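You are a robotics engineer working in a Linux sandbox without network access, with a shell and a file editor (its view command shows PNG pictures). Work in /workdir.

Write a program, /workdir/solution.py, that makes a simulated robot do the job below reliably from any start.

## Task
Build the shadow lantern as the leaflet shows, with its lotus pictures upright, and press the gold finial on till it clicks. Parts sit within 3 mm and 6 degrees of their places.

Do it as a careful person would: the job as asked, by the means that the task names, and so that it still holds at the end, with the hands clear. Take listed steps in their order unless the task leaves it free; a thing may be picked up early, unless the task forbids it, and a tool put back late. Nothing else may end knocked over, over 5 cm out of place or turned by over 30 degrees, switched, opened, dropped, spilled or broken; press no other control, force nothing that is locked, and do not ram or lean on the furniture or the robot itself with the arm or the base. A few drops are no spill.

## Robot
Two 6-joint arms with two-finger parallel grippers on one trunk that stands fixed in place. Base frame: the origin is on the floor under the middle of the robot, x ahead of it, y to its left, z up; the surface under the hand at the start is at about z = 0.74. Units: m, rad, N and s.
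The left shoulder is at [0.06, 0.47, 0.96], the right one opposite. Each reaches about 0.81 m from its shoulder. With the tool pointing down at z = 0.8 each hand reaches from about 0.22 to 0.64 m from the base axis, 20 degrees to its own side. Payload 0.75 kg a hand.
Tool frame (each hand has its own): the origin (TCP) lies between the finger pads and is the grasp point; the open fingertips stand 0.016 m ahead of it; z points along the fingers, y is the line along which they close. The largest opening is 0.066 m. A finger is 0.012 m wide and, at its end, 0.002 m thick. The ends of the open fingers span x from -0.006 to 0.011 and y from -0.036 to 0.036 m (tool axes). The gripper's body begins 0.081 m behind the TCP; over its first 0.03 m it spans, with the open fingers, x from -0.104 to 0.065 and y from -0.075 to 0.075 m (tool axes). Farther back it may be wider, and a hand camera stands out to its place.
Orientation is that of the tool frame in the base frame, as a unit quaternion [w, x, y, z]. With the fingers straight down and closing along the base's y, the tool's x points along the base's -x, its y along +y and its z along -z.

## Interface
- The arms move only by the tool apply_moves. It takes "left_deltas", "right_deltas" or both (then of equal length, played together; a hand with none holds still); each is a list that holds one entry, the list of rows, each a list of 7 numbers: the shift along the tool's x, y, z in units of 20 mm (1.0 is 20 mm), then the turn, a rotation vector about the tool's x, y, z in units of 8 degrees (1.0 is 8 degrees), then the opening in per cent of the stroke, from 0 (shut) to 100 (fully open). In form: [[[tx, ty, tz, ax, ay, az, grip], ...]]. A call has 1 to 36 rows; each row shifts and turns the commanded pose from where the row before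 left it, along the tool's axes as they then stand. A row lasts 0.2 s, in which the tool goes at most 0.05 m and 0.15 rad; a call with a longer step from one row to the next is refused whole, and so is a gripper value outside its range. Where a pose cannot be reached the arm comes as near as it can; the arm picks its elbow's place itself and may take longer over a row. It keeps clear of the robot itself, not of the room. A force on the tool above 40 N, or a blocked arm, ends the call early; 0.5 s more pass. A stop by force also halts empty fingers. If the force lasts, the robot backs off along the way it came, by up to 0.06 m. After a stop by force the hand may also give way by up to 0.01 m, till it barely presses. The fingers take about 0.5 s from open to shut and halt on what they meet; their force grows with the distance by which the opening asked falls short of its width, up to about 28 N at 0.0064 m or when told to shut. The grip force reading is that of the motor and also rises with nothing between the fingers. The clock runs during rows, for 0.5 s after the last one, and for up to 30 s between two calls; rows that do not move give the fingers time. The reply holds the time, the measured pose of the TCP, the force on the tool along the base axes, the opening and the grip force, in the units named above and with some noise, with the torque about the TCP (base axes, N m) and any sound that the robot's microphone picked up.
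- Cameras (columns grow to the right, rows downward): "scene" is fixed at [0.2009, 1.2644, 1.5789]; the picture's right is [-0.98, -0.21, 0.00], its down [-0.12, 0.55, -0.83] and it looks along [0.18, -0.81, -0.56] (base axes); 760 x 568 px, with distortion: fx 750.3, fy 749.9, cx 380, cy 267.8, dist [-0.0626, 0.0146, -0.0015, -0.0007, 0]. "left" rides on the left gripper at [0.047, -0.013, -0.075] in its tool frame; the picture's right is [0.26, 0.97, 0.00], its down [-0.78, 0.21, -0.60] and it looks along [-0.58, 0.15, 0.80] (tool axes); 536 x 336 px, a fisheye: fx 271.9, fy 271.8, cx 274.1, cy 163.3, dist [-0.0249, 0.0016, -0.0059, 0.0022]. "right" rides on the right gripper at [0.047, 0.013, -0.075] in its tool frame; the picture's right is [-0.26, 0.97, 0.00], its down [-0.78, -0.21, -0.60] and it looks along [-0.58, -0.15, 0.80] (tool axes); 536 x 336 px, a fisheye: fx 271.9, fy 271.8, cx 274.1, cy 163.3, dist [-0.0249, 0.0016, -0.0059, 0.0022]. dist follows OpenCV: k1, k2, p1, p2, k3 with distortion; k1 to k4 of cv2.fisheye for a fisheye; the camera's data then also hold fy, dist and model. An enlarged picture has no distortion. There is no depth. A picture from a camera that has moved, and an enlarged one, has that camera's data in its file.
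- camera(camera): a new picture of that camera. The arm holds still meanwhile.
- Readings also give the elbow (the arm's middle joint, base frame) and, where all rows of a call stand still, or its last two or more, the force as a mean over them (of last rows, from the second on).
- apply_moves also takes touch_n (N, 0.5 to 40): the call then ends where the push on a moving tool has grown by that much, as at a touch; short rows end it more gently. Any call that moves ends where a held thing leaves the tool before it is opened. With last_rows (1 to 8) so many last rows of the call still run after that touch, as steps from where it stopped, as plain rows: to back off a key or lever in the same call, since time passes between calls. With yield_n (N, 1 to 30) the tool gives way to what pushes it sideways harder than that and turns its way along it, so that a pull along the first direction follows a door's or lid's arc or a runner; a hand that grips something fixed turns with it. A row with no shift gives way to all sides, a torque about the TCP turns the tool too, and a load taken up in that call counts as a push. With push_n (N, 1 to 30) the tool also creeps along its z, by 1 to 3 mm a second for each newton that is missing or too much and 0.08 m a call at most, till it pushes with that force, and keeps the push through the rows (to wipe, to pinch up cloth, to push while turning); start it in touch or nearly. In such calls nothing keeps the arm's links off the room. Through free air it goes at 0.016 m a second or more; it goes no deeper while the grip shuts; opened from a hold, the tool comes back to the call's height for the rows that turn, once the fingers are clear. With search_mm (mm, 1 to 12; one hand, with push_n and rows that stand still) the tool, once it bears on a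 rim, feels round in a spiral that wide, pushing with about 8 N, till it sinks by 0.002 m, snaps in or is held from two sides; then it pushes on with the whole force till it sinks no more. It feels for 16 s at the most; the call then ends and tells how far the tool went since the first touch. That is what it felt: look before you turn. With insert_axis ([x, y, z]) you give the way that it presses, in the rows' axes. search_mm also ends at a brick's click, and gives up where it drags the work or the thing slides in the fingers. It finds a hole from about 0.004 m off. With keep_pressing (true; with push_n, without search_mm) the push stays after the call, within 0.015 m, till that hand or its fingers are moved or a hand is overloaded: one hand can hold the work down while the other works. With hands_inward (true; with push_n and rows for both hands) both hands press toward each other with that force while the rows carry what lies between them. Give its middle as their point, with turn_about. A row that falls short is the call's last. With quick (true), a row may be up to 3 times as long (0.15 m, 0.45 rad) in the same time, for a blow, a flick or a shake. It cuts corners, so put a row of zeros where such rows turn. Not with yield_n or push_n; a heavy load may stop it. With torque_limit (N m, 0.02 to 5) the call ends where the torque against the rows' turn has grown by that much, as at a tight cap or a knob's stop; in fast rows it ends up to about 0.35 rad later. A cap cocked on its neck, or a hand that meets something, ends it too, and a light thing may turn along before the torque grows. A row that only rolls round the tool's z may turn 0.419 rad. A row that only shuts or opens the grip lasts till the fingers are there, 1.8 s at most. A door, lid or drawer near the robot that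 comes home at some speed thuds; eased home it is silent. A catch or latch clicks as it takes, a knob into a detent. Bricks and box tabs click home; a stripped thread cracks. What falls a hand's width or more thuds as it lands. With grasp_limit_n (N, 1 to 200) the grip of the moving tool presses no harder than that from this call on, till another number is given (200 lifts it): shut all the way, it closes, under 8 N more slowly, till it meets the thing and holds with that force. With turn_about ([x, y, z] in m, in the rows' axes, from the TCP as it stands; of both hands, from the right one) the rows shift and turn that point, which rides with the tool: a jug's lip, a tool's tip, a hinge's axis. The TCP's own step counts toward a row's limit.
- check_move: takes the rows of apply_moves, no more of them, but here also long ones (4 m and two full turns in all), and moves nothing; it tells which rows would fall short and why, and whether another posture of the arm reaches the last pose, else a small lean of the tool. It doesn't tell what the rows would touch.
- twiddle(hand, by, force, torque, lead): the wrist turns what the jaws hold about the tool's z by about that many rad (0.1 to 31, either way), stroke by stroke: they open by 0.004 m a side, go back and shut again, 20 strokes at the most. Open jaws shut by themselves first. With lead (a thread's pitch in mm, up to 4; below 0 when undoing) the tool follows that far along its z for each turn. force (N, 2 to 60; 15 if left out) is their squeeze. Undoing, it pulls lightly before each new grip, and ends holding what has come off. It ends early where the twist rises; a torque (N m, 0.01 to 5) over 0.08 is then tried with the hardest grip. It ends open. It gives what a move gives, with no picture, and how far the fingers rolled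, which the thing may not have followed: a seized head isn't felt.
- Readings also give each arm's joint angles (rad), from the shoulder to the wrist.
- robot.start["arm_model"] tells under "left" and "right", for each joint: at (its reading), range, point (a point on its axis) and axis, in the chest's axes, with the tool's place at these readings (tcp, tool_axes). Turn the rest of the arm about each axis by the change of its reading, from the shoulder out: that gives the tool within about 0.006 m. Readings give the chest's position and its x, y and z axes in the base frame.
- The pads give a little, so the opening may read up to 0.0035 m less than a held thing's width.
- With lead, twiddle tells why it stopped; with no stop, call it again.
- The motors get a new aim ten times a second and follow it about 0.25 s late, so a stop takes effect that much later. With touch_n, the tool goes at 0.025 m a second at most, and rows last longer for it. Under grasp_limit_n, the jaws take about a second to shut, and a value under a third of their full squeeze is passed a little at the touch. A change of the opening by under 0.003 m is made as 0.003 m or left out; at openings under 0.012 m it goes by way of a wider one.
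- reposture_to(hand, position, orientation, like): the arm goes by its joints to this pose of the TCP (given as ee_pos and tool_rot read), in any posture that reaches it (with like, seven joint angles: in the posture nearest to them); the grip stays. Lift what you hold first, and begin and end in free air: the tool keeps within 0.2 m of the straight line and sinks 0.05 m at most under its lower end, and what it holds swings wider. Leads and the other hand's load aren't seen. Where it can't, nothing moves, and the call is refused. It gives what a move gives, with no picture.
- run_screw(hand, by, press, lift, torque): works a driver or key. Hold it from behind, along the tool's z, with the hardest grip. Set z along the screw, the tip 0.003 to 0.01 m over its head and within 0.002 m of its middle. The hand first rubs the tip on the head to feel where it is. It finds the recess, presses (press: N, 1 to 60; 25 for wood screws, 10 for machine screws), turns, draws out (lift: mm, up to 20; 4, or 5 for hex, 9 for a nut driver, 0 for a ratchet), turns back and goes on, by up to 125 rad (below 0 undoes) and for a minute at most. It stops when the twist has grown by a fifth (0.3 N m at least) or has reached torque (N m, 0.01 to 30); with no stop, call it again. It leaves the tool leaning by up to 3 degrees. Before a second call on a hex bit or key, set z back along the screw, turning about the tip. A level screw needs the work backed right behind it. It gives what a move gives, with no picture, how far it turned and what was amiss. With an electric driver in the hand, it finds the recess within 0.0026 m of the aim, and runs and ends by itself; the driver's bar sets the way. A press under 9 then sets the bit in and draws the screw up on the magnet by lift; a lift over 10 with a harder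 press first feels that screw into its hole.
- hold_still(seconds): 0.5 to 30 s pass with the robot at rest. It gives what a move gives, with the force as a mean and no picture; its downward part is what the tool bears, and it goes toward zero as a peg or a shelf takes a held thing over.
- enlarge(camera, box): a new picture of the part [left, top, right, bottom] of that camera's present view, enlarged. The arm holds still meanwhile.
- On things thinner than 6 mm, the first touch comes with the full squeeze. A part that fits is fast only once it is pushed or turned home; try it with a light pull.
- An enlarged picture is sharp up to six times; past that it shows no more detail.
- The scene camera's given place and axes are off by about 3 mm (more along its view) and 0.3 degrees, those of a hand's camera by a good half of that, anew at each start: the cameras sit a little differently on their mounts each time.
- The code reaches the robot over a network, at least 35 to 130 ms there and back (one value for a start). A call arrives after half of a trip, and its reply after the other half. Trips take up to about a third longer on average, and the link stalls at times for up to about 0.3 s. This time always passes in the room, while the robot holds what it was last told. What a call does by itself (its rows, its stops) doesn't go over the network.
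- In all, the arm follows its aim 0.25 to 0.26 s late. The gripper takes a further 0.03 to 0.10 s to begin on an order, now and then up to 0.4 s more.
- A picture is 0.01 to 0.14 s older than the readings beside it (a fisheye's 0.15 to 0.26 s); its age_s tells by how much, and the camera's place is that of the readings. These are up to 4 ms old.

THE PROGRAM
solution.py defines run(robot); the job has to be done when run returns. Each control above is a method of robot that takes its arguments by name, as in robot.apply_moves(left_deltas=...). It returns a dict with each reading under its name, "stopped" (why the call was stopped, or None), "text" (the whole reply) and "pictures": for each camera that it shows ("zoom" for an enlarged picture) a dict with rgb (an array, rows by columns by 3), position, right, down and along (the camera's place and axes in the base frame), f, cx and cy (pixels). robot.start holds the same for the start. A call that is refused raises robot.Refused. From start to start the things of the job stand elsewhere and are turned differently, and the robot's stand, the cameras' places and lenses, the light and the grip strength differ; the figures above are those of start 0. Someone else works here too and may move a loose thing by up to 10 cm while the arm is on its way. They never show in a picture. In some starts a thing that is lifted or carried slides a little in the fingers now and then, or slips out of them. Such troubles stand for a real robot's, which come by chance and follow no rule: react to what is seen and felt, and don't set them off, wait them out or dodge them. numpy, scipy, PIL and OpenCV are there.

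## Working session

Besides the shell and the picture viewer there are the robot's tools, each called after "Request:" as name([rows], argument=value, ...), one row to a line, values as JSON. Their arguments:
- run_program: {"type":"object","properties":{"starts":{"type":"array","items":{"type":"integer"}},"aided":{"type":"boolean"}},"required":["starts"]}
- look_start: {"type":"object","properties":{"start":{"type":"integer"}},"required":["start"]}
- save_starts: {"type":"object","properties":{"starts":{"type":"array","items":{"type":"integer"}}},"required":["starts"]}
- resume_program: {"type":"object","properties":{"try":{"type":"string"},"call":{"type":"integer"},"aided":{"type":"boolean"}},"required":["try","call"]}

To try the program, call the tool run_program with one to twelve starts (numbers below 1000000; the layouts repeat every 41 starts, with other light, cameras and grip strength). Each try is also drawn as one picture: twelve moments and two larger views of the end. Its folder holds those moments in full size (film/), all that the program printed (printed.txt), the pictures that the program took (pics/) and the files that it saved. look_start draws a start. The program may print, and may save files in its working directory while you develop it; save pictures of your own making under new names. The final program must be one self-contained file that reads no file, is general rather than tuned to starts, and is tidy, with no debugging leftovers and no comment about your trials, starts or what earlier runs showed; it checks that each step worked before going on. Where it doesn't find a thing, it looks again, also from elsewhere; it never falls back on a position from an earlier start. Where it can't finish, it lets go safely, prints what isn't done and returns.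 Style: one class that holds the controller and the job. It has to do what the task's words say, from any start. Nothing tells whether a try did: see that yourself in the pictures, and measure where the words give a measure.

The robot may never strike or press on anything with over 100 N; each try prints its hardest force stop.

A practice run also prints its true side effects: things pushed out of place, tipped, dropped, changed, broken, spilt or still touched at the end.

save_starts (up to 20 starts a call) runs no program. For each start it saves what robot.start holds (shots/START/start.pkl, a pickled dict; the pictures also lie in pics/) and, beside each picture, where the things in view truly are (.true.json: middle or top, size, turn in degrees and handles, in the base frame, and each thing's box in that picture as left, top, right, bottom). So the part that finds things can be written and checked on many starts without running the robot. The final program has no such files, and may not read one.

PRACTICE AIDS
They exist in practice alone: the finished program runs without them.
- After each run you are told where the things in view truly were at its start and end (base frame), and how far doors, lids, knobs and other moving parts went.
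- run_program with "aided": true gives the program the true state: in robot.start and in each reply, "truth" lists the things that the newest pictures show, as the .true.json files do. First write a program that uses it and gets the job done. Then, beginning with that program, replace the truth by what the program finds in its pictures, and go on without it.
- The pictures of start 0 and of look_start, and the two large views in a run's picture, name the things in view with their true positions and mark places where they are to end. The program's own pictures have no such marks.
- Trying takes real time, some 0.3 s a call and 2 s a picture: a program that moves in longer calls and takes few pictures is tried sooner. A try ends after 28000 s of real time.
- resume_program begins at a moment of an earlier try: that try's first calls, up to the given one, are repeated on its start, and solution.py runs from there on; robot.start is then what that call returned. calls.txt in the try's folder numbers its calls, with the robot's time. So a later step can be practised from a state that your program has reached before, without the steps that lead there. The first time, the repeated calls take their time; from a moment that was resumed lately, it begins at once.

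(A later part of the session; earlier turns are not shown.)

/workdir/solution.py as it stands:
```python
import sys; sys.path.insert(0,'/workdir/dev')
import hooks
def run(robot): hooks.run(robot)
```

Request:
run_program(starts=[1231,1234,1238,1244,1249,1254,1263,1267], aided=true)

```text
start 1231: the program ran to its end; ended at 2463 s after 1193 calls; force stops 0; side effects: none; picture: runs/063_start1231/film.png
truly, at the start (base frame, m): lantern base middle [0.388, -0.009, 0.799], turned -95.0 degrees; lantern post middle [0.452, 0.328, 0.827], turned -93.0 degrees; lantern post middle [0.448, 0.268, 0.827], turned -93.0 degrees; lantern post middle [0.445, 0.208, 0.827], turned -93.0 degrees; lantern post middle [0.442, 0.148, 0.827], turned -93.0 degrees; lantern roof middle [0.276, 0.365, 0.776], turned 30.0 degrees; lotus panel middle [0.371, -0.235, 0.809], turned -91.0 degrees; lotus panel middle [0.369, -0.367, 0.809], turned -91.0 degrees; lotus panel middle [0.441, -0.236, 0.809], turned -91.0 degrees; lotus panel middle [0.439, -0.368, 0.809], turned -91.0 degrees; battery tea light middle [0.559, -0.34, 0.764], turned 67.0 degrees; battery tea light middle [0.335, -0.172, 0.773], turned 40.0 degrees; shadow drum middle [0.217, -0.223, 0.778], turned 167.0 degrees; lantern finial middle [0.222, -0.003, 0.751], turned -122.0 degrees; lantern panel board middle [0.327, -0.3, 0.753], turned -91.0 degrees; lantern post board middle [0.342, 0.244, 0.753], turned -93.0 degrees
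truly, at the end (base frame, m): lantern base middle [0.388, -0.009, 0.799], turned -95.0 degrees; lantern post middle [0.438, -0.069, 0.825], turned -95.0 degrees; lantern post middle [0.328, -0.058, 0.825], turned 175.0 degrees; lantern post middle [0.338, 0.051, 0.825], turned 175.0 degrees; lantern post middle [0.447, 0.042, 0.825], turned -95.0 degrees; lantern roof middle [0.276, 0.365, 0.776], turned 30.0 degrees; lotus panel middle [0.392, 0.047, 0.827], turned 175.0 degrees; lotus panel middle [0.367, -0.364, 0.768], turned -81.0 degrees; lotus panel middle [0.386, -0.303, 0.772], turned -38.0 degrees; lotus panel middle [0.538, -0.528, 0.742], turned 15.0 degrees; battery tea light middle [0.559, -0.34, 0.764], turned 67.0 degrees; battery tea light middle [0.335, -0.172, 0.773], turned 40.0 degrees; shadow drum middle [0.217, -0.223, 0.778], turned 167.0 degrees; lantern finial middle [0.222, -0.003, 0.751], turned -122.0 degrees; lantern panel board middle [0.327, -0.3, 0.753], turned -91.0 degrees
Trying again, since the right arm was halted: the panel 3 has slipped out.
Trying again, since there is no way to bring the panel 3 to its place.
Trying again, since there is no way to bring the panel 3 to its place.
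Trying again, since there is no way to bring the panel 3 to its place.
Trying again, since there is no way to bring the panel 3 to its place.
Trying again, since there is no way to bring the panel 3 to its place.
Trying again, since there is no way to bring the panel 3 to its place.
Trying again, since there is no way to bring the panel 3 to its place.
Trying again, since there is no way to bring the panel 3 to its place.
Trying again, since there is no way to bring the panel 3 to its place.
Trying again, since there is no way to bring the panel 3 to its place.
Trying again, since there is no way to bring the panel 3 to its place.
GAVE UP the panel 3 could not be put in its place {'panel 3'}
Trying again, since it was not dropped.
PANEL IN panel 1
Trying again, since the right arm was halted: the panel 4 has slipped out.
Trying again, since there is no way to bring the panel 4 to its place.
Trying again, since there is no way to bring the panel 4 to its place.
Trying again, since there is no way to bring the panel 4 to its place.
Trying again, since there is no way to bring the panel 4 to its place.
Trying again, since there is no way to bring the panel 4 to its place.
Trying again, since there is no way to bring the panel 4 to its place.
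Trying again, since there is no way to bring the panel 4 to its place.
Trying again, since there is no way to bring the panel 4 to its place.
Trying again, since there is no way to bring the panel 4 to its place.
Trying again, since there is no way to bring the panel 4 to its place.
Trying again, since there is no way to bring the panel 4 to its place.
GAVE UP the panel 4 could not be put in its place {'panel 4'}
Trying again, since the right arm was halted: the panel 2 has slipped out.
Trying again, since there is no way to bring the panel 2 to its place.
GAVE UP not everything was found on the table {'panel 2'}

start 1234: the program ran to its end; ended at 1863 s after 887 calls; force stops 0; side effects: none; picture: runs/063_start1234/film.png
truly, at the start (base frame, m): lantern base middle [0.465, 0.015, 0.799], turned -97.0 degrees; lantern post middle [0.491, 0.364, 0.827], turned -92.0 degrees; lantern post middle [0.49, 0.304, 0.827], turned -92.0 degrees; lantern post middle [0.488, 0.244, 0.827], turned -92.0 degrees; lantern post middle [0.486, 0.184, 0.827], turned -92.0 degrees; lantern roof middle [0.321, 0.276, 0.776], turned -109.0 degrees; lotus panel middle [0.43, -0.245, 0.809], turned -85.0 degrees; lotus panel middle [0.442, -0.377, 0.809], turned -85.0 degrees; lotus panel middle [0.5, -0.239, 0.809], turned -85.0 degrees; lotus panel middle [0.512, -0.371, 0.809], turned -85.0 degrees; battery tea light middle [0.283, -0.476, 0.764], turned 34.0 degrees; battery tea light middle [0.353, -0.334, 0.773], turned -31.0 degrees; shadow drum middle [0.281, -0.052, 0.768], turned -177.0 degrees; lantern finial middle [0.444, 0.216, 0.761], turned -126.0 degrees; lantern panel board middle [0.393, -0.315, 0.753], turned -85.0 degrees; lantern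 post board middle [0.384, 0.277, 0.753], turned -92.0 degrees
truly, at the end (base frame, m): lantern base middle [0.465, 0.015, 0.799], turned -97.0 degrees; lantern post middle [0.513, -0.047, 0.825], turned -7.0 degrees; lantern post middle [0.404, -0.033, 0.825], turned -95.0 degrees; lantern post middle [0.417, 0.076, 0.825], turned -97.0 degrees; lantern post middle [0.527, 0.063, 0.825], turned -96.0 degrees; lantern roof middle [0.321, 0.276, 0.776], turned -109.0 degrees; lotus panel middle [0.473, 0.07, 0.827], turned -7.0 degrees; lotus panel middle [0.28, -0.343, 0.752], turned 29.0 degrees; lotus panel middle [0.41, 0.022, 0.827], turned -97.0 degrees; lotus panel middle [0.388, 0.156, 0.754], turned -94.0 degrees; battery tea light middle [0.283, -0.476, 0.764], turned 34.0 degrees; battery tea light middle [0.354, -0.335, 0.773], turned -31.0 degrees; shadow drum middle [0.281, -0.052, 0.768], turned -177.0 degrees; lantern finial middle [0.451, 0.228, 0.761], turned 68.0 degrees; lantern panel board middle [0.393, -0.315, 0.753], turned -85.0 degrees
Trying again, since the right arm was halted: the panel 3 has slipped out.
Trying again, since there is no way to bring the panel 3 to its place.
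Trying again, since there is no way to bring the panel 3 to its place.
Trying again, since there is no way to bring the panel 3 to its place.
Trying again, since there is no way to bring the panel 3 to its place.
Trying again, since there is no way to bring the panel 3 to its place.
Trying again, since there is no way to bring the panel 3 to its place.
Trying again, since there is no way to bring the panel 3 to its place.
Trying again, since there is no way to bring the panel 3 to its place.
Trying again, since there is no way to bring the panel 3 to its place.
Trying again, since there is no way to bring the panel 3 to its place.
Trying again, since there is no way to bring the panel 3 to its place.
GAVE UP the panel 3 could not be put in its place {'panel 3'}
Trying again, since it was not dropped.
PANEL IN panel 1
Trying again, since the right arm was halted: the panel 4 has slipped out.
Trying again, since there is no way to bring the panel 4 to its place.
Trying again, since there is no way to bring the panel 4 to its place.
Trying again, since there is no way to bring the panel 4 to its place.
Trying again, since there is no way to bring the panel 4 to its place.
Trying again, since there is no way to bring the panel 4 to its place.
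Trying again, since there is no way to bring the panel 4 to its place.
Trying again, since there is no way to bring the panel 4 to its place.
Trying again, since there is no way to bring the panel 4 to its place.
Trying again, since there is no way to bring the panel 4 to its place.
Trying again, since there is no way to bring the panel 4 to its place.
Trying again, since there is no way to bring the panel 4 to its place.
GAVE UP the panel 4 could not be put in its place {'panel 4'}
Trying again, since the right arm was halted: the panel 2 has slipped out.
PANEL IN panel 2

start 1238: the program ran to its end; ended at 2616 s after 1168 calls; force stops 0; side effects: none; picture: runs/063_start1238/film.png
truly, at the start (base frame, m): lantern base middle [0.452, 0.006, 0.799], turned -102.0 degrees; lantern post middle [0.475, 0.427, 0.827], turned -91.0 degrees; lantern post middle [0.474, 0.367, 0.827], turned -91.0 degrees; lantern post middle [0.473, 0.307, 0.827], turned -91.0 degrees; lantern post middle [0.472, 0.247, 0.827], turned -91.0 degrees; lantern roof middle [0.324, 0.483, 0.775], turned -40.0 degrees; lotus panel middle [0.443, -0.174, 0.809], turned -90.0 degrees; lotus panel middle [0.443, -0.306, 0.809], turned -90.0 degrees; lotus panel middle [0.513, -0.174, 0.809], turned -90.0 degrees; lotus panel middle [0.513, -0.306, 0.809], turned -90.0 degrees; battery tea light middle [0.595, -0.307, 0.764], turned 83.0 degrees; battery tea light middle [0.354, -0.402, 0.764], turned 4.0 degrees; shadow drum middle [0.288, -0.099, 0.776], turned -133.0 degrees; lantern finial middle [0.361, 0.132, 0.751], turned -110.0 degrees; lantern panel board middle [0.4, -0.24, 0.753], turned -90.0 degrees; lantern post board middle [0.369, 0.338, 0.753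], turned -91.0 degrees
truly, at the end (base frame, m): lantern base middle [0.452, 0.006, 0.799], turned -102.0 degrees; lantern post middle [0.494, -0.06, 0.825], turned -12.0 degrees; lantern post middle [0.386, -0.036, 0.825], turned -102.0 degrees; lantern post middle [0.409, 0.071, 0.825], turned -102.0 degrees; lantern post middle [0.518, 0.048, 0.825], turned -12.0 degrees; lantern roof middle [0.324, 0.483, 0.775], turned -40.0 degrees; lotus panel middle [0.372, -0.574, 0.742], turned 57.0 degrees; lotus panel middle [0.505, -0.452, 0.742], turned 57.0 degrees; lotus panel middle [0.444, -0.179, 0.768], turned -90.0 degrees; lotus panel middle [0.246, 0.053, 0.742], turned 13.0 degrees; battery tea light middle [0.595, -0.307, 0.764], turned 83.0 degrees; battery tea light middle [0.354, -0.402, 0.764], turned 4.0 degrees; shadow drum middle [0.288, -0.099, 0.776], turned -133.0 degrees; lantern finial middle [0.361, 0.132, 0.751], turned -110.0 degrees; lantern post board middle [0.368, 0.338, 0.753], turned -91.0 degrees
truly, parts that move: red cake box left front ear turns from 90 (shut) to 0 (open) degrees: -0 at the start, -0 to -0 on the way, -0 at the end
n, since there is no way to bring the panel 3 to its place.
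Trying again, since there is no way to bring the panel 3 to its place.
Trying again, since there is no way to bring the panel 3 to its place.
Trying again, since there is no way to bring the panel 3 to its place.
Trying again, since there is no way to bring the panel 3 to its place.
Trying again, since there is no way to bring the panel 3 to its place.
Trying again, since there is no way to bring the panel 3 to its place.
Trying again, since there is no way to bring the panel 3 to its place.
GAVE UP the panel 3 could not be put in its place {'panel 3'}
Trying again, since the left arm was halted: the panel 4 has slipped out.
Trying again, since there is no way to bring the panel 4 to its place.
Trying again, since there is no way to bring the panel 4 to its place.
Trying again, since there is no way to bring the panel 4 to its place.
Trying again, since there is no way to bring the panel 4 to its place.
Trying again, since there is no way to bring the panel 4 to its place.
Trying again, since there is no way to bring the panel 4 to its place.
Trying again, since there is no way to bring the panel 4 to its place.
Trying again, since there is no way to bring the panel 4 to its place.
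Trying again, since there is no way to bring the panel 4 to its place.
Trying again, since there is no way to bring the panel 4 to its place.
GAVE UP the panel 4 could not be put in its place {'panel 4'}
Trying again, since the right arm was halted: the panel 1 has slipped out.
Trying again, since the right hand missed the panel 1.
Trying again, since there is no way to bring the panel 1 to its place.
Trying again, since there is no way to bring the panel 1 to its place.
Trying again, since there is no way to bring the panel 1 to its place.
Trying again, since there is no way to bring the panel 1 to its place.
Trying again, since there is no way to bring the panel 1 to its place.
Trying again, since there is no way to bring the panel 1 to its place.
Trying again, since there is no way to bring the panel 1 to its place.
Trying again, since there is no way to bring the panel 1 to its place.
Trying again, since there is no way to bring the panel 1 to its place.
Trying again, since there is no way to bring the panel 1 to its place.
GAVE UP the panel 1 could not be put in its place {'panel 1'}
Trying again, since the right arm was halted: the panel 2 has slipped out.
GAVE UP not everything was found on the table {'panel 2'}

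start 1244: the program ran to its end; ended at 2081 s after 965 calls; force stops 0; side effects: none; picture: runs/063_start1244/film.png
truly, at the start (base frame, m): lantern base middle [0.408, 0.057, 0.799], turned -88.0 degrees; lantern post middle [0.444, 0.391, 0.827], turned -93.0 degrees; lantern post middle [0.441, 0.331, 0.827], turned -93.0 degrees; lantern post middle [0.438, 0.271, 0.827], turned -93.0 degrees; lantern post middle [0.436, 0.211, 0.827], turned -93.0 degrees; lantern roof middle [0.294, 0.446, 0.776], turned -41.0 degrees; lotus panel middle [0.394, -0.173, 0.809], turned -96.0 degrees; lotus panel middle [0.379, -0.304, 0.809], turned -96.0 degrees; lotus panel middle [0.464, -0.18, 0.809], turned -96.0 degrees; lotus panel middle [0.449, -0.312, 0.809], turned -96.0 degrees; battery tea light middle [0.221, 0.026, 0.764], turned -30.0 degrees; battery tea light middle [0.223, -0.37, 0.764], turned -20.0 degrees; shadow drum middle [0.22, -0.141, 0.778], turned -25.0 degrees; lantern finial middle [0.202, -0.055, 0.751], turned -149.0 degrees; lantern panel board middle [0.344, -0.233, 0.753], turned -96.0 degrees; lantern post board middle [0.335, 0.306, 0.753], turned -93.0 degrees
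truly, at the end (base frame, m): lantern base middle [0.408, 0.057, 0.799], turned -88.0 degrees; lantern post middle [0.464, 0.004, 0.825], turned -88.0 degrees; lantern post middle [0.355, 0.0, 0.825], turned -178.0 degrees; lantern post middle [0.351, 0.111, 0.825], turned -178.0 degrees; lantern post middle [0.461, 0.113, 0.825], turned -88.0 degrees; lantern roof middle [0.294, 0.446, 0.776], turned -41.0 degrees; lotus panel middle [0.318, 0.305, 0.761], turned -85.0 degrees; lotus panel middle [0.463, 0.059, 0.827], turned -88.0 degrees; lotus panel middle [0.392, -0.183, 0.768], turned -96.0 degrees; lotus panel middle [0.41, 0.002, 0.827], turned -179.0 degrees; battery tea light middle [0.221, 0.026, 0.764], turned -30.0 degrees; battery tea light middle [0.223, -0.37, 0.764], turned -20.0 degrees; shadow drum middle [0.22, -0.141, 0.778], turned -25.0 degrees; lantern finial middle [0.202, -0.055, 0.751], turned -149.0 degrees; lantern post board middle [0.335, 0.306, 0.753], turned -93.0 degrees
Trying again, since it was not dropped.
PANEL IN panel 3
Trying again, since it was not dropped.
PANEL IN panel 4
Trying again, since the left arm was halted: the panel 1 has slipped out.
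Trying again, since there is no way to bring the panel 1 to its place.
Trying again, since there is no way to bring the panel 1 to its place.
Trying again, since there is no way to bring the panel 1 to its place.
Trying again, since there is no way to bring the panel 1 to its place.
Trying again, since there is no way to bring the panel 1 to its place.
Trying again, since there is no way to bring the panel 1 to its place.
Trying again, since there is no way to bring the panel 1 to its place.
Trying again, since there is no way to bring the panel 1 to its place.
Trying again, since there is no way to bring the panel 1 to its place.
Trying again, since there is no way to bring the panel 1 to its place.
Trying again, since there is no way to bring the panel 1 to its place.
GAVE UP the panel 1 could not be put in its place {'panel 1'}
Trying again, since the right arm was halted: the panel 2 has slipped out.
GAVE UP not everything was found on the table {'panel 2'}

start 1249: the program ran to its end; ended at 2657 s after 1176 calls; force stops 0; side effects: none; picture: runs/063_start1249/film.png
truly, at the start (base frame, m): lantern base middle [0.361, 0.024, 0.799], turned -96.0 degrees; lantern post middle [0.462, 0.405, 0.827], turned -93.0 degrees; lantern post middle [0.459, 0.345, 0.827], turned -93.0 degrees; lantern post middle [0.456, 0.285, 0.827], turned -93.0 degrees; lantern post middle [0.453, 0.225, 0.827], turned -93.0 degrees; lantern roof middle [0.3, 0.468, 0.775], turned 10.0 degrees; lotus panel middle [0.395, -0.155, 0.809], turned -88.0 degrees; lotus panel middle [0.398, -0.287, 0.809], turned -88.0 degrees; lotus panel middle [0.465, -0.153, 0.809], turned -88.0 degrees; lotus panel middle [0.468, -0.285, 0.809], turned -88.0 degrees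; battery tea light middle [0.259, -0.409, 0.764], turned -176.0 degrees; battery tea light middle [0.522, -0.305, 0.764], turned 175.0 degrees; shadow drum middle [0.343, -0.132, 0.778], turned 89.0 degrees; lantern finial middle [0.356, 0.175, 0.753], turned -82.0 degrees; lantern panel board middle [0.353, -0.222, 0.753], turned -88.0 degrees; lantern post board middle [0.353, 0.32, 0.753], turned -93.0 degrees
truly, at the end (base frame, m): lantern base middle [0.361, 0.024, 0.799], turned -96.0 degrees; lantern post middle [0.41, -0.036, 0.825], turned -95.0 degrees; lantern post middle [0.3, -0.025, 0.825], turned 174.0 degrees; lantern post middle [0.312, 0.084, 0.825], turned 174.0 degrees; lantern post middle [0.421, 0.073, 0.825], turned -96.0 degrees; lantern roof middle [0.3, 0.468, 0.775], turned 10.0 degrees; lotus panel middle [0.637, -0.45, 0.79], turned -105.0 degrees; lotus panel middle [0.401, -0.483, 0.742], turned 38.0 degrees; lotus panel middle [0.368, -0.285, 0.765], turned 26.0 degrees; lotus panel middle [0.28, -0.341, 0.752], turned -98.0 degrees; battery tea light middle [0.259, -0.409, 0.764], turned -176.0 degrees; battery tea light middle [0.522, -0.305, 0.764], turned 175.0 degrees; shadow drum middle [0.342, -0.132, 0.778], turned 88.0 degrees; lantern finial middle [0.356, 0.175, 0.753], turned -84.0 degrees; lantern post board middle [0.353, 0.32, 0.753], turned -93.0 degrees
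 no way to bring the panel 3 to its place.
Trying again, since there is no way to bring the panel 3 to its place.
Trying again, since there is no way to bring the panel 3 to its place.
Trying again, since there is no way to bring the panel 3 to its place.
Trying again, since there is no way to bring the panel 3 to its place.
Trying again, since there is no way to bring the panel 3 to its place.
Trying again, since there is no way to bring the panel 3 to its place.
GAVE UP the panel 3 could not be put in its place {'panel 3'}
Trying again, since the right arm was halted: the panel 4 has slipped out.
Trying again, since there is no way to bring the panel 4 to its place.
Trying again, since there is no way to bring the panel 4 to its place.
Trying again, since there is no way to bring the panel 4 to its place.
Trying again, since there is no way to bring the panel 4 to its place.
Trying again, since there is no way to bring the panel 4 to its place.
Trying again, since there is no way to bring the panel 4 to its place.
Trying again, since there is no way to bring the panel 4 to its place.
Trying again, since there is no way to bring the panel 4 to its place.
Trying again, since there is no way to bring the panel 4 to its place.
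Trying again, since there is no way to bring the panel 4 to its place.
Trying again, since there is no way to bring the panel 4 to its place.
GAVE UP the panel 4 could not be put in its place {'panel 4'}
Trying again, since the right arm was halted: the panel 1 has slipped out.
Trying again, since there is no way to bring the panel 1 to its place.
Trying again, since there is no way to bring the panel 1 to its place.
Trying again, since there is no way to bring the panel 1 to its place.
Trying again, since there is no way to bring the panel 1 to its place.
Trying again, since there is no way to bring the panel 1 to its place.
Trying again, since there is no way to bring the panel 1 to its place.
Trying again, since there is no way to bring the panel 1 to its place.
Trying again, since there is no way to bring the panel 1 to its place.
Trying again, since there is no way to bring the panel 1 to its place.
Trying again, since there is no way to bring the panel 1 to its place.
Trying again, since there is no way to bring the panel 1 to its place.
GAVE UP the panel 1 could not be put in its place {'panel 1'}
Trying again, since the right arm was halted: the panel 2 has slipped out.
GAVE UP not everything was found on the table {'panel 2'}

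start 1254: the program ran to its end; ended at 2108 s after 1021 calls; force stops 0; side effects: den panel0 on the floor; picture: runs/063_start1254/film.png
truly, at the start (base frame, m): lantern base middle [0.479, 0.061, 0.799], turned -88.0 degrees; lantern post middle [0.544, 0.425, 0.827], turned -87.0 degrees; lantern post middle [0.548, 0.366, 0.827], turned -87.0 degrees; lantern post middle [0.552, 0.306, 0.827], turned -87.0 degrees; lantern post middle [0.555, 0.246, 0.827], turned -87.0 degrees; lantern roof middle [0.377, 0.445, 0.776], turned 33.0 degrees; lotus panel middle [0.497, -0.214, 0.809], turned -91.0 degrees; lotus panel middle [0.496, -0.346, 0.809], turned -91.0 degrees; lotus panel middle [0.567, -0.214, 0.809], turned -91.0 degrees; lotus panel middle [0.566, -0.346, 0.809], turned -91.0 degrees; battery tea light middle [0.314, -0.243, 0.773], turned 171.0 degrees; battery tea light middle [0.404, -0.387, 0.773], turned -180.0 degrees; shadow drum middle [0.326, -0.322, 0.778], turned 51.0 degrees; lantern finial middle [0.369, 0.087, 0.751], turned -40.0 degrees; lantern panel board middle [0.453, -0.279, 0.753], turned -91.0 degrees; lantern post board middle [0.445, 0.329, 0.753], turned -87.0 degrees
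truly, at the end (base frame, m): lantern base middle [0.479, 0.061, 0.799], turned -88.0 degrees; lantern post middle [0.536, 0.009, 0.825], turned -88.0 degrees; lantern post middle [0.427, 0.004, 0.825], turned -177.0 degrees; lantern post middle [0.422, 0.113, 0.825], turned -177.0 degrees; lantern post middle [0.531, 0.118, 0.825], turned -88.0 degrees; lantern roof middle [0.377, 0.445, 0.776], turned 33.0 degrees; lotus panel middle [0.063, -0.253, 0.035], turned 14.0 degrees; lotus panel middle [0.534, 0.063, 0.827], turned -88.0 degrees; lotus panel middle [0.468, -0.36, 0.768], turned -31.0 degrees; lotus panel middle [0.477, 0.116, 0.827], turned -178.0 degrees; battery tea light middle [0.265, -0.407, 0.773], turned -164.0 degrees; battery tea light middle [0.407, -0.5, 0.773], turned -156.0 degrees; shadow drum middle [0.308, -0.474, 0.778], turned 75.0 degrees; lantern finial middle [0.369, 0.087, 0.751], turned -40.0 degrees; lantern panel board middle [0.406, -0.385, 0.753], turned -66.0 degrees
Trying again, since it was not dropped.
PANEL IN panel 3
Trying again, since the right arm was halted: the panel 1 has slipped out.
GAVE UP not everything was found on the table {'panel 1'}
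Trying again, since the left arm was halted: the panel 4 has slipped out.
PANEL IN panel 4
Trying again, since the right arm was halted: the panel 2 has slipped out.
GAVE UP not everything was found on the table {'panel 2'}

start 1263: the program ran to its end; ended at 1686 s after 765 calls; force stops 0; side effects: none; picture: runs/063_start1263/film.png
truly, at the start (base frame, m): lantern base middle [0.403, 0.158, 0.799], turned -78.0 degrees; lantern post middle [0.496, 0.495, 0.827], turned -88.0 degrees; lantern post middle [0.498, 0.435, 0.827], turned -88.0 degrees; lantern post middle [0.499, 0.375, 0.827], turned -88.0 degrees; lantern post middle [0.501, 0.315, 0.827], turned -88.0 degrees; lantern roof middle [0.369, 0.448, 0.776], turned -50.0 degrees; lotus panel middle [0.429, -0.067, 0.809], turned -92.0 degrees; lotus panel middle [0.425, -0.199, 0.809], turned -92.0 degrees; lotus panel middle [0.499, -0.07, 0.809], turned -92.0 degrees; lotus panel middle [0.495, -0.202, 0.809], turned -92.0 degrees; battery tea light middle [0.581, -0.241, 0.764], turned -70.0 degrees; battery tea light middle [0.269, 0.063, 0.764], turned 51.0 degrees; shadow drum middle [0.25, -0.079, 0.778], turned 98.0 degrees; lantern finial middle [0.427, 0.311, 0.761], turned 116.0 degrees; lantern panel board middle [0.384, -0.132, 0.753], turned -92.0 degrees; lantern post board middle [0.393, 0.402, 0.753], turned -88.0 degrees
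truly, at the end (base frame, m): lantern base middle [0.403, 0.158, 0.799], turned -78.0 degrees; lantern post middle [0.468, 0.116, 0.825], turned -168.0 degrees; lantern post middle [0.361, 0.093, 0.826], turned -168.0 degrees; lantern post middle [0.337, 0.2, 0.826], turned -168.0 degrees; lantern post middle [0.446, 0.223, 0.825], turned -78.0 degrees; lantern roof middle [0.378, 0.448, 0.776], turned -52.0 degrees; lotus panel middle [0.391, 0.211, 0.827], turned 12.0 degrees; lotus panel middle [0.302, 0.422, 0.763], turned 13.0 degrees; lotus panel middle [0.546, 0.063, 0.742], turned -7.0 degrees; lotus panel middle [0.414, 0.104, 0.827], turned -168.0 degrees; battery tea light middle [0.581, -0.241, 0.764], turned -70.0 degrees; battery tea light middle [0.269, 0.063, 0.764], turned 51.0 degrees; shadow drum middle [0.25, -0.079, 0.778], turned 98.0 degrees; lantern finial middle [0.428, 0.311, 0.761], turned 116.0 degrees; cake box leaflet middle [0.33, -0.701, 0.873], turned 0.0 degrees; lantern post board middle [0.395, 0.402, 0.753], turned -88.0 degrees
Trying again, since it was not dropped.
Trying again, since the panel 3 is held the wrong way round.
Trying again, since there is no way to bring the panel 3 to its place.
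Trying again, since there is no way to bring the panel 3 to its place.
Trying again, since there is no way to bring the panel 3 to its place.
Trying again, since there is no way to bring the panel 3 to its place.
Trying again, since there is no way to bring the panel 3 to its place.
Trying again, since there is no way to bring the panel 3 to its place.
Trying again, since there is no way to bring the panel 3 to its place.
Trying again, since there is no way to bring the panel 3 to its place.
Trying again, since there is no way to bring the panel 3 to its place.
GAVE UP the panel 3 could not be put in its place {'panel 3'}
Trying again, since the right arm was halted: the panel 4 has slipped out.
PANEL IN panel 4
Trying again, since it was not dropped.
PANEL IN panel 1
Trying again, since the right arm was halted: the panel 2 has slipped out.
Trying again, since there is no way to bring the panel 2 to its place.
Trying again, since there is no way to bring the panel 2 to its place.
Trying again, since there is no way to bring the panel 2 to its place.
Trying again, since there is no way to bring the panel 2 to its place.
Trying again, since there is no way to bring the panel 2 to its place.
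Trying again, since there is no way to bring the panel 2 to its place.
Trying again, since there is no way to bring the panel 2 to its place.
Trying again, since there is no way to bring the panel 2 to its place.
Trying again, since there is no way to bring the panel 2 to its place.
Trying again, since there is no way to bring the panel 2 to its place.
Trying again, since there is no way to bring the panel 2 to its place.
GAVE UP the panel 2 could not be put in its place {'panel 2'}

start 1267: the program ran to its end; ended at 2580 s after 1234 calls; force stops 0; side effects: none; picture: runs/063_start1267/film.png
truly, at the start (base frame, m): lantern base middle [0.497, 0.061, 0.799], turned -65.0 degrees; lantern post middle [0.551, 0.426, 0.827], turned -87.0 degrees; lantern post middle [0.554, 0.366, 0.827], turned -87.0 degrees; lantern post middle [0.557, 0.306, 0.827], turned -87.0 degrees; lantern post middle [0.56, 0.246, 0.827], turned -87.0 degrees; lantern roof middle [0.379, 0.384, 0.776], turned 152.0 degrees; lotus panel middle [0.494, -0.212, 0.809], turned -94.0 degrees; lotus panel middle [0.483, -0.343, 0.809], turned -94.0 degrees; lotus panel middle [0.563, -0.217, 0.809], turned -94.0 degrees; lotus panel middle [0.553, -0.349, 0.809], turned -94.0 degrees; battery tea light middle [0.451, -0.423, 0.764], turned -14.0 degrees; battery tea light middle [0.317, -0.429, 0.755], turned 172.0 degrees; shadow drum middle [0.378, -0.146, 0.778], turned 161.0 degrees; lantern finial middle [0.3, 0.031, 0.751], turned -166.0 degrees; lantern panel board middle [0.445, -0.274, 0.753], turned -94.0 degrees; lantern post board middle [0.451, 0.331, 0.753], turned -87.0 degrees
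truly, at the end (base frame, m): lantern base middle [0.503, 0.057, 0.799], turned -68.0 degrees; lantern post middle [0.575, 0.026, 0.825], turned -68.0 degrees; lantern post middle [0.472, -0.015, 0.825], turned -69.0 degrees; lantern post middle [0.432, 0.087, 0.825], turned -157.0 degrees; lantern post middle [0.533, 0.128, 0.825], turned -158.0 degrees; lantern roof middle [0.379, 0.384, 0.776], turned 152.0 degrees; lotus panel middle [0.166, 0.161, 0.048], turned -120.0 degrees; lotus panel middle [0.318, 0.142, 0.79], turned -180.0 degrees; lotus panel middle [0.402, -0.189, 0.768], turned -86.0 degrees; lotus panel middle [0.316, -0.021, 0.751], turned 93.0 degrees; battery tea light middle [0.451, -0.423, 0.764], turned -14.0 degrees; battery tea light middle [0.318, -0.443, 0.755], turned -170.0 degrees; shadow drum middle [0.267, -0.172, 0.778], turned 175.0 degrees; lantern finial middle [0.298, 0.039, 0.751], turned -162.0 degrees
Trying again, since it was not dropped.
Trying again, since the left arm was halted: it has not followed its command.
Trying again, since there is no way to bring the panel 3 to its place.
Trying again, since there is no way to bring the panel 3 to its place.
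Trying again, since there is no way to bring the panel 3 to its place.
Trying again, since there is no way to bring the panel 3 to its place.
Trying again, since there is no way to bring the panel 3 to its place.
Trying again, since there is no way to bring the panel 3 to its place.
Trying again, since there is no way to bring the panel 3 to its place.
Trying again, since there is no way to bring the panel 3 to its place.
Trying again, since there is no way to bring the panel 3 to its place.
GAVE UP the panel 3 could not be put in its place {'panel 3'}
Trying again, since the right arm was halted: the panel 1 has slipped out.
GAVE UP not everything was found on the table {'panel 1'}
Trying again, since the right arm was halted: the panel 4 has slipped out.
Trying again, since there is no way to bring the panel 4 to its place.
Trying again, since there is no way to bring the panel 4 to its place.
Trying again, since there is no way to bring the panel 4 to its place.
Trying again, since there is no way to bring the panel 4 to its place.
Trying again, since there is no way to bring the panel 4 to its place.
Trying again, since there is no way to bring the panel 4 to its place.
Trying again, since there is no way to bring the panel 4 to its place.
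Trying again, since there is no way to bring the panel 4 to its place.
Trying again, since there is no way to bring the panel 4 to its place.
Trying again, since there is no way to bring the panel 4 to its place.
Trying again, since there is no way to bring the panel 4 to its place.
GAVE UP the panel 4 could not be put in its place {'panel 4'}
Trying again, since the right arm was halted: the panel 2 has slipped out.
GAVE UP not everything was found on the table {'panel 2'}
```

```bash
cd /workdir; cp backup/062/solution.py solution.py; for s in 1254 1267 1263 1238 1249 1234; do echo "== $s"; grep -E "DROP|MOVED|TURNED|examine panel.*True|PANEL IN|GAVE|plan panel|missed|followed|draw_board|wrong way" runs/063_start$s/log.txt | awk '/DROP/{on=1} on' | sed 's/^ *[0-9]* //; s/list[0-9]* //; s/ cpu.*//; s/  */ /g' | awk '{k=$2" "$3" "$4" "$NF} k!=p || !/examine/{print} {p=k}' | cut -c1-130 | head -24; done
```

```text
== 1254
#294 DROP edge panel 3 [ 275.2 -122.8 827.9] roll 88
#306 plan panel 3 panel -> rec cost 1.3 left panel tool z [0.03, -0.71, -0.7] 
#352 PRINT PANEL IN panel 3
#357 examine panel 1 -> True [ 499.2 -212. 748. ] ax[-1.6 -0.1] mine-true [ 0.5 1.8 -1.8] tilt 2
#357 plan panel 1 panel -> rec cost 2.2 right panel tool z [0.87, 0.04, -0.5] 
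#369 plan panel 1 panel -> rec cost 1.3 right panel tool z [0.86, 0.03, -0.5] 
#370 DROP edge panel 1 [ 285.8 -113.5 828.8] roll -4
#591 PRINT GAVE UP not everything was found on the table {'panel 1'}
#600 examine panel 4 -> True [ 569.1 -344.4 747.9] ax[-1.9 -0.1] mine-true [ 1.2 1.5 -1.9] tilt 2
#600 plan panel 4 panel -> rec cost 2.9 right hand tool z [-0.35, 0.61, -0.71]
#611 plan panel 4 panel -> rec cost 2.4 right hand tool z [-0.35, 0.61, -0.71] 
#626 plan panel 4 panel -> rec cost 0.5 left panel tool z [0.5, 0.02, -0.87] 
#627 DROP edge panel 4 [317.5 -14.1 843.3] roll 6
#653 examine panel 4 -> True [297.1 41.3 788.1] ax[-17.6 54.5] mine-true [-0.1 1.6 -1.8] tilt 90
#653 plan panel 4 panel -> rec cost 2.9 left panel tool z [0.96, 0.04, -0.26] 
#665 plan panel 4 panel -> rec cost 2.8 left panel tool z [0.96, 0.04, -0.26] 
#701 PRINT PANEL IN panel 4
#706 examine panel 2 -> True [ 569.6 -212.6 748.2] ax[-1.8 -0. ] mine-true [ 0.8 1.4 -1.7] tilt 2
#706 plan panel 2 panel -> rec cost 2.0 right panel tool z [-0.03, 0.71, -0.71] 
#717 DROP lift panel 2 [ 567.7 -213.4 865.9]
#741 MOVED lantern panel board [-31. -78. 0.] 23.0
#749 MOVED lantern panel board [-17. -19. 0.] 5.0
#791 MOVED lantern panel board [ 1. -9. 0.] -3.0
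#1012 PRINT GAVE UP not everything was found on the table {'panel 2'}
== 1267
#294 DROP edge panel 3 [283.8 129.6 825.9] roll 0
#306 plan panel 3 panel -> rec cost 1.1 left panel tool z [0.21, -0.45, -0.87] 
#327 MOVED lantern base [ 5. -3. 0.] -2.0
#334 ! follow RuntimeError the left arm was halted: it has not followed its command
#334 ! settle RuntimeError the left arm was halted: it has not followed its command
#334 ! place RuntimeError the left arm was halted: it has not followed its command
#334 PRINT Trying again, since the left arm was halted: it has not followed its command.
#409 PRINT GAVE UP the panel 3 could not be put in its place {'panel 3'}
#430 examine panel 1 -> True [ 502.3 -210.7 748. ] ax[-2. 0.1] mine-true [ 6.3 1.4 -1.9] tilt 2
#430 plan panel 1 panel -> rec cost 2.2 right panel tool z [0.66, 0.26, -0.71] 
#441 plan panel 1 panel -> rec cost 1.6 right panel tool z [0.65, 0.27, -0.71] 
#443 DROP edge panel 1 [264.2 -11. 836.3] roll -89
#659 PRINT GAVE UP not everything was found on the table {'panel 1'}
#668 examine panel 4 -> True [ 561.8 -348.6 748. ] ax[-1.8 0.1] mine-true [ 6.9 0.6 -1.8] tilt 2
#668 plan panel 4 panel -> rec cost 2.9 right panel tool z [0.8, 0.33, -0.5] 
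#679 plan panel 4 panel -> rec cost 2.1 right panel tool z [0.81, 0.33, -0.49] 
#680 DROP edge panel 4 [344.8 -70.4 825.8] roll -80
#761 TURNED panel 4
#761 examine panel 4 -> True [381.1 -16.1 749. ] ax[-57.2 -3.2] mine-true [ 6.1 1.6 -2.1] tilt 90
#901 PRINT GAVE UP the panel 4 could not be put in its place {'panel 4'}
#910 examine panel 2 -> True [ 573. -217.4 747.8] ax[-2. 0.2] mine-true [ 8. -0.1 -2.1] tilt 2
#910 plan panel 2 panel -> rec cost 3.8 right panel tool z [-0.36, 0.9, -0.26] 
#921 DROP lift panel 2 [ 570.1 -215.9 863.4]
#945 MOVED lantern panel board [-82. -6. 0.] 14.0
== 1263
#283 DROP edge panel 3 [ 351.6 -191.3 828.5] roll 81
#295 plan panel 3 panel -> rec cost 0.2 left panel tool z [0.05, -0.26, -0.97] 
#303 TURNED panel 3
#303 ! sight_load RuntimeError the panel 3 is held the wrong way round
#303 ! place RuntimeError the panel 3 is held the wrong way round
#303 PRINT Trying again, since the panel 3 is held the wrong way round.
#376 PRINT GAVE UP the panel 3 could not be put in its place {'panel 3'}
#409 examine panel 4 -> True [ 492. -203.9 748. ] ax[-2. 0.] mine-true [-5.1 -1.9 -1.9] tilt 2
#409 plan panel 4 panel -> rec cost 2.6 right panel tool z [0.85, 0.17, -0.5] 
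#421 plan panel 4 panel -> rec cost 1.9 right panel tool z [0.85, 0.17, -0.5] 
#422 DROP edge panel 4 [ 467.9 -497. 826.1] roll -92
#448 examine panel 4 -> True [ 423.4 -540.7 789.5] ax[42.5 38.4] mine-true [-5.8 -3. -0.6] tilt 90
#448 plan panel 4 panel -> rec cost 2.5 right panel tool z [0.85, 0.17, -0.5] 
#462 plan panel 4 panel -> rec cost 2.0 right panel tool z [0.85, 0.17, -0.5] 
#500 PRINT PANEL IN panel 4
#506 examine panel 1 -> True [426.2 -68.5 748.4] ax[-2. -0.1] mine-true [-4.8 -1.7 -1.5] tilt 2
#506 plan panel 1 panel -> rec cost 1.4 left panel tool z [0.69, 0.14, -0.71] 
#520 plan panel 1 panel -> rec cost 0.7 left panel tool z [0.69, 0.13, -0.71] 
#522 DROP edge panel 1 [ 342.5 -108.3 835.6] roll 86
#533 plan panel 1 panel -> rec cost 0.7 left panel tool z [0.69, 0.14, -0.71] 
#579 PRINT PANEL IN panel 1
#584 examine panel 2 -> True [496.2 -71.2 747.9] ax[-1.9 0. ] mine-true [-4.8 -1.2 -2. ] tilt 2
#584 plan panel 2 panel -> rec cost 2.5 right panel tool z [-0.14, 0.69, -0.71] 
#597 DROP lift panel 2 [494.6 -72. 871.3]
== 1238
#287 DROP edge panel 3 [ 435.4 -435.4 822.4] roll -11
#313 examine panel 3 -> True [ 450.6 -420. 740.3] ax[ 48.2 -31. ] mine-true [-4.6 -0.1 -1.5] tilt 90
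#461 PRINT GAVE UP the panel 3 could not be put in its place {'panel 3'}
#470 examine panel 4 -> True [ 510. -305.3 747. ] ax[-1.8 -0.1] mine-true [-4.8 0.6 -2.9] tilt 2
#470 plan panel 4 panel -> rec cost 2.6 right hand tool z [-0.22, 0.84, -0.5]
#483 plan panel 4 panel -> rec cost 2.0 right hand tool z [-0.23, 0.84, -0.5] 
#502 plan panel 4 panel -> rec cost 0.5 left panel tool z [0.49, -0.11, -0.87] 
#503 DROP edge panel 4 [255. -7. 828.6] roll -9
#529 TURNED panel 4
#529 examine panel 4 -> True [254. -4.9 740.7] ax[-12.8 55.8] mine-true [-5.3 -0.2 -1.4] tilt 90
#637 PRINT GAVE UP the panel 4 could not be put in its place {'panel 4'}
#646 examine panel 1 -> True [ 439.7 -173.4 748.6] ax[-1.8 -0.1] mine-true [-5.2 0.4 -1.3] tilt 2
#646 plan panel 1 panel -> rec cost 1.3 right panel tool z [0.69, -0.15, -0.71] 
#657 plan panel 1 panel -> rec cost 0.5 right panel tool z [0.69, -0.15, -0.71] 
#658 DROP edge panel 1 [ 304.9 -445.2 848.6] roll -7
#683 examine panel 1 -> True [ 431.7 -549.4 788.7] ax[-44.2 36.4] mine-true [-15.9 9.2 -1.1] tilt 90
#683 plan panel 1 panel -> rec cost 3.7 right panel tool z [0.94, -0.2, -0.26] 
#694 ! grip RuntimeError the right hand missed the panel 1
#694 ! pick RuntimeError the right hand missed the panel 1
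#694 PRINT Trying again, since the right hand missed the panel 1.
#719 examine panel 1 -> True [ 317.2 -541.2 740.8] ax[ 48.1 -31.1] mine-true [-5.2 0.7 -1.4] tilt 90
#845 PRINT GAVE UP the panel 1 could not be put in its place {'panel 1'}
#854 examine panel 2 -> True [ 510.1 -173.6 748.8] ax[-2. 0.] mine-true [-4.9 0.4 -1.1] tilt 2
#854 plan panel 2 panel -> rec cost 0.9 right panel tool z [0.1, 0.49, -0.87] 
== 1249
#277 DROP edge panel 3 [ 362.3 -428.8 838.3] roll -9
#310 examine panel 3 -> True [ 365.7 -435.1 740.6] ax[ 35.7 -44.8] mine-true [ 1.5 1.6 -1.4] tilt 90
#450 PRINT GAVE UP the panel 3 could not be put in its place {'panel 3'}
#459 examine panel 4 -> True [ 470.5 -282.2 748.6] ax[-1.8 -0.2] mine-true [ 0.6 2.6 -1.2] tilt 2
#459 plan panel 4 panel -> rec cost 4.4 right panel tool z [0.96, -0.09, -0.26] 
#472 plan panel 4 panel -> rec cost 3.2 right panel tool z [0.96, -0.09, -0.26] 
#473 DROP edge panel 4 [ 265.3 -278.9 837.5] roll -98
#546 TURNED panel 4
#546 examine panel 4 -> True [ 339.3 -347. 750.8] ax[-56.8 7.6] mine-true [ 0.7 1.9 -1.4] tilt 90
#686 PRINT GAVE UP the panel 4 could not be put in its place {'panel 4'}
#695 examine panel 1 -> True [ 395.6 -153.2 748.8] ax[-2.1 -0.1] mine-true [-0.6 1.7 -1.1] tilt 2
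#695 plan panel 1 panel -> rec cost 0.7 right panel tool z [0.26, -0.02, -0.97] 
#706 plan panel 1 panel -> rec cost 0.3 right panel tool z [0.26, -0.03, -0.97] 
#707 DROP edge panel 1 [ 528. -418.2 843.3] roll 6
#732 TURNED panel 1
#732 examine panel 1 -> True [ 581. -432.3 789.1] ax[ 55.5 -14.1] mine-true [ 1.3 3.2 -1. ] tilt 90
#872 PRINT GAVE UP the panel 1 could not be put in its place {'panel 1'}
#881 examine panel 2 -> True [ 465.4 -150.8 747.1] ax[-2.1 -0.1] mine-true [-0.8 3.1 -2.7] tilt 2
#881 plan panel 2 panel -> rec cost 0.6 right panel tool z [0.02, 0.26, -0.97] 
#894 DROP lift panel 2 [ 462.8 -152.9 880.5]
#1167 PRINT GAVE UP not everything was found on the table {'panel 2'}
== 1234
#279 DROP edge panel 3 [ 300.7 -274.3 853.8] roll -0
#365 examine panel 3 -> True [ 250.2 -294.4 750.3] ax[ 27.5 -50.2] mine-true [-1.4 -3.3 -1.6] tilt 90
#505 PRINT GAVE UP the panel 3 could not be put in its place {'panel 3'}
#514 examine panel 1 -> True [ 431.3 -249.3 748.4] ax[-1.8 0. ] mine-true [-0.5 -4.3 -1.4] tilt 2
#514 plan panel 1 panel -> rec cost 2.9 right hand tool z [-0.35, 0.61, -0.71]
#526 plan panel 1 panel -> rec cost 2.3 right hand tool z [-0.36, 0.61, -0.71] 
#541 plan panel 1 panel -> rec cost 0.4 left panel tool z [0.5, -0.06, -0.86] 
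#542 DROP edge panel 1 [289.3 86.2 814.4] roll -1
#554 plan panel 1 panel -> rec cost 0.4 left panel tool z [0.5, -0.06, -0.86] 
#602 PRINT PANEL IN panel 1
#607 examine panel 4 -> True [ 512.6 -374.5 748.7] ax[-2.1 -0.3] mine-true [-1.5 -3.8 -1.2] tilt 2
#607 plan panel 4 panel -> rec cost 1.3 right panel tool z [0.7, -0.09, -0.71] 
#621 plan panel 4 panel -> rec cost 0.6 right panel tool z [0.7, -0.08, -0.71] 
#622 DROP edge panel 4 [295.3 70.1 843.8] roll -2
#657 examine panel 4 -> True [329.9 157. 752.9] ax[57.1 -4.1] mine-true [ 0.9 -3.3 -1.6] tilt 90
#777 PRINT GAVE UP the panel 4 could not be put in its place {'panel 4'}
#787 examine panel 2 -> True [ 501.3 -243.2 748.7] ax[-1.9 -0.2] mine-true [-0.6 -4.3 -1.2] tilt 2
#787 plan panel 2 panel -> rec cost 1.0 right panel tool z [0.06, 0.5, -0.87] 
#799 DROP lift panel 2 [ 499.8 -242.3 883.5]
#824 examine panel 2 -> True [ 506.5 -230.1 753.2] ax[1.1 0. ] mine-true [4.6 6.9 3.3] tilt 1
#824 plan panel 2 panel -> rec cost 0.9 right panel tool z [0.06, 0.5, -0.87] 
#837 plan panel 2 panel -> rec cost 0.5 right panel tool z [0.06, 0.5, -0.87] 
#882 PRINT PANEL IN panel 2
```

```bash
cd /workdir; awk '/DROP lift/{on=1} on' runs/063_start1254/log.txt | head -52 | sed 's/^ *[0-9]* //; s/  */ /g' | cut -c1-175
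```

```text
#717 DROP lift panel 2 [ 567.7 -213.4 865.9]
#720 synchronise right -> None aim-read [ 0. -12.1 -12. 3.1 0.5 7.1] 
#720 ! follow RuntimeError the right arm was halted: the panel 2 has slipped out
#720 ! pick RuntimeError the right arm was halted: the panel 2 has slipped out
#720 PRINT Trying again, since the right arm was halted: the panel 2 has slipped out.
#720 > recover
#721 follow left [] -> None dq [4.6 4. 6. 2.5 0.1 6.6] e [-1.3 1.5 -1.1] w 65.7 F [ 1.4 -0.7 -0.4] +-++-+ 
#722 follow left [[0.0, -0.6, 1.85, -0.0, 1.6, 0.0]] -> None dq [4.6 4. 6. 2.5 0.1 6.6] e [-1.3 1.5 -1.1] w 65.7 F [ 1.6 -0.3 0.1] +-++-+ 
#723 follow right [] -> None dq [-0.2 -1.3 2.7 1.9 2. 2.3] e [ 0.1 0. -0.1] w 0.0 F [-3. -1.2 0.3] ----++ 
#724 follow right [] -> None dq [-0.4 -0.8 0.9 4.8 -0.9 6.6] e [ 0.2 -0.4 -0.8] w 12.2 F [-1.1 -0.8 -0.1] ----++ 
#725 follow right [[0.23, 0.64, 1.24, 0.82, 1.18, -1.64]] -> None dq [-0.4 0.5 2.6 5.7 1.2 9. ] e [ 0.2 -0.4 0.4] w 12.2 F [ 0.8 0.6 -1.8] ----++ 
#726 follow right a(16, 6) -> None dq [ 1.3 -0.5 -1.5 -2. 1.5 -2.3] e [-0. 0.1 0.3] w 12.2 F [2.8 0.3 2.4] --+-++ 
#727 follow left a(11, 6) -> None dq [ 0.4 1.3 -3.8 0.2 2.7 4.3] e [-0.2 -0. -1.8] w 65.7 F [-3.5 3.1 -0.9] -+---- 
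#727 vantage left a(5, 3) -> True 
#728 enlarge left 156 -> v265 f 362 
#729 follow left a(23, 6) -> None dq [ 1.2 -2.3 0.7 3. 1.5 -3. ] e [0.2 0.3 1.9] w 65.7 F [-5.7 0.3 -0.2] ++--+- 
#729 vantage left a(5, 3) -> True 
#730 enlarge left 116 -> v266 f 404 
#730 locate [v265,v266] list7 -> 0.758 cpu 1.7
#730 locate [v265,v266] list7 -> 0.764 cpu 0.7
#730 relocate base -> None [478.6 62. 740. ] ax[-0. -0.] yaw -87.5 cpu 2.7
#730 CHECKPOINT recovered
#730 > search panel 2
#731 follow left a(22, 6) -> None dq [4.7 2.9 0.5 1.4 2.1 0.3] e [-1. 1.3 0.4] w 65.7 F [ 2.3 -0.6 3.6] +-++++ 
#732 follow right [] -> None dq [2.4 2.8 5. 7.3 2.2 7.1] e [-1.4 -2. -1.2] w 66.1 F [ 2.2 -1.7 0.4] --+-++ 
#733 follow right a(11, 6) -> None dq [ 2.7 0. -0.3 0.2 -0.5 0.4] e [-0.8 1. -0.1] w 66.1 F [-4.9 -3.7 -0.1] ++-+-- 
#733 vantage right a(5, 3) -> True 
#734 enlarge right 137 -> v267 f 457 
#735 follow right a(25, 6) -> None dq [ 0. -1. 3.3 -1.1 2.6 -2.3] e [ 0.2 -0. 1.5] w 66.1 F [-7.2 1.3 -0.8] -+-+++ 
#735 vantage right a(5, 3) -> True 
#736 enlarge right 179 -> v268 f 582 
#737 follow right a(12, 6) -> None dq [ 1.1 1.5 -5.5 -2. 7.6 1.2] e [-0.5 1.1 -0.8] w 66.1 F [-0.3 0.6 -3. ] +----+ 
#737 vantage right a(5, 3) -> True 
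#738 enlarge right 158 -> v269 f 540 
#739 follow right a(7, 6) -> None dq [ 2.1 -2.6 5.3 0.2 -3. 1.6] e [ 1.3 -0.8 3.2] w 66.1 F [-8.8 -3.3 -0.2] -+-+-+ 
#739 vantage right a(8, 3) -> True 
#740 enlarge right 115 -> v270 f 354 
#741 MOVED lantern panel board [-31. -78. 0.] 23.0
#741 follow right a(26, 6) -> None dq [-18.3 40.6 -23.4 25.7 19.6 -9.3] e [ 9.7 16.9 29.9] w 65.7 F [ 7.6 6.8 13. ] --++-- 
#741 vantage right a(8, 3) -> True 
#742 enlarge right 128 -> v271 f 380 
#742 locate [v270,v271] [panel 2] -> 0.206 cpu 1.4
#742 examine panel 2 list69 -> False [ 598. -160.8 751.8] ax[ 0. -57.3] mine-true [ 93. 43. -57.2] tilt 4 cpu 1.7
#743 follow right a(9, 6) -> None dq [ 2.8 -1.8 2.2 4.8 5.4 1.9] e [-0.6 0.7 1.3] w 66.1 F [-6.3 -2.9 0.4] ++--++ 
#743 vantage right a(8, 3) -> True 
#744 enlarge right 130 -> v272 f 382 
#745 follow right a(25, 6) -> None dq [ 3. -3.2 1.6 1.8 2.7 -1.8] e [ 0.7 -1.4 2.8] w 66.1 F [-5. 0. 0.9] -+-+++ 
#745 vantage right a(8, 3) -> True 
#746 enlarge right 151 -> v273 f 402 
#746 locate [v272,v273] [panel 2] -> 0 cpu 1.3
#746 examine panel 2 list69 -> False [ 634. -160.8 751.8] ax[ 0. -57.3] mine-true [130. 44. -57.2] tilt 4 cpu 1.6
#747 follow right a(7, 6) -> None dq [ 1.9 -1.3 -0.5 -4.7 0.6 -4.2] e [-0.1 -0.3 -0.4] w 66.1 F [ 1.6 -0.8 -2.3] ----++ 
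```

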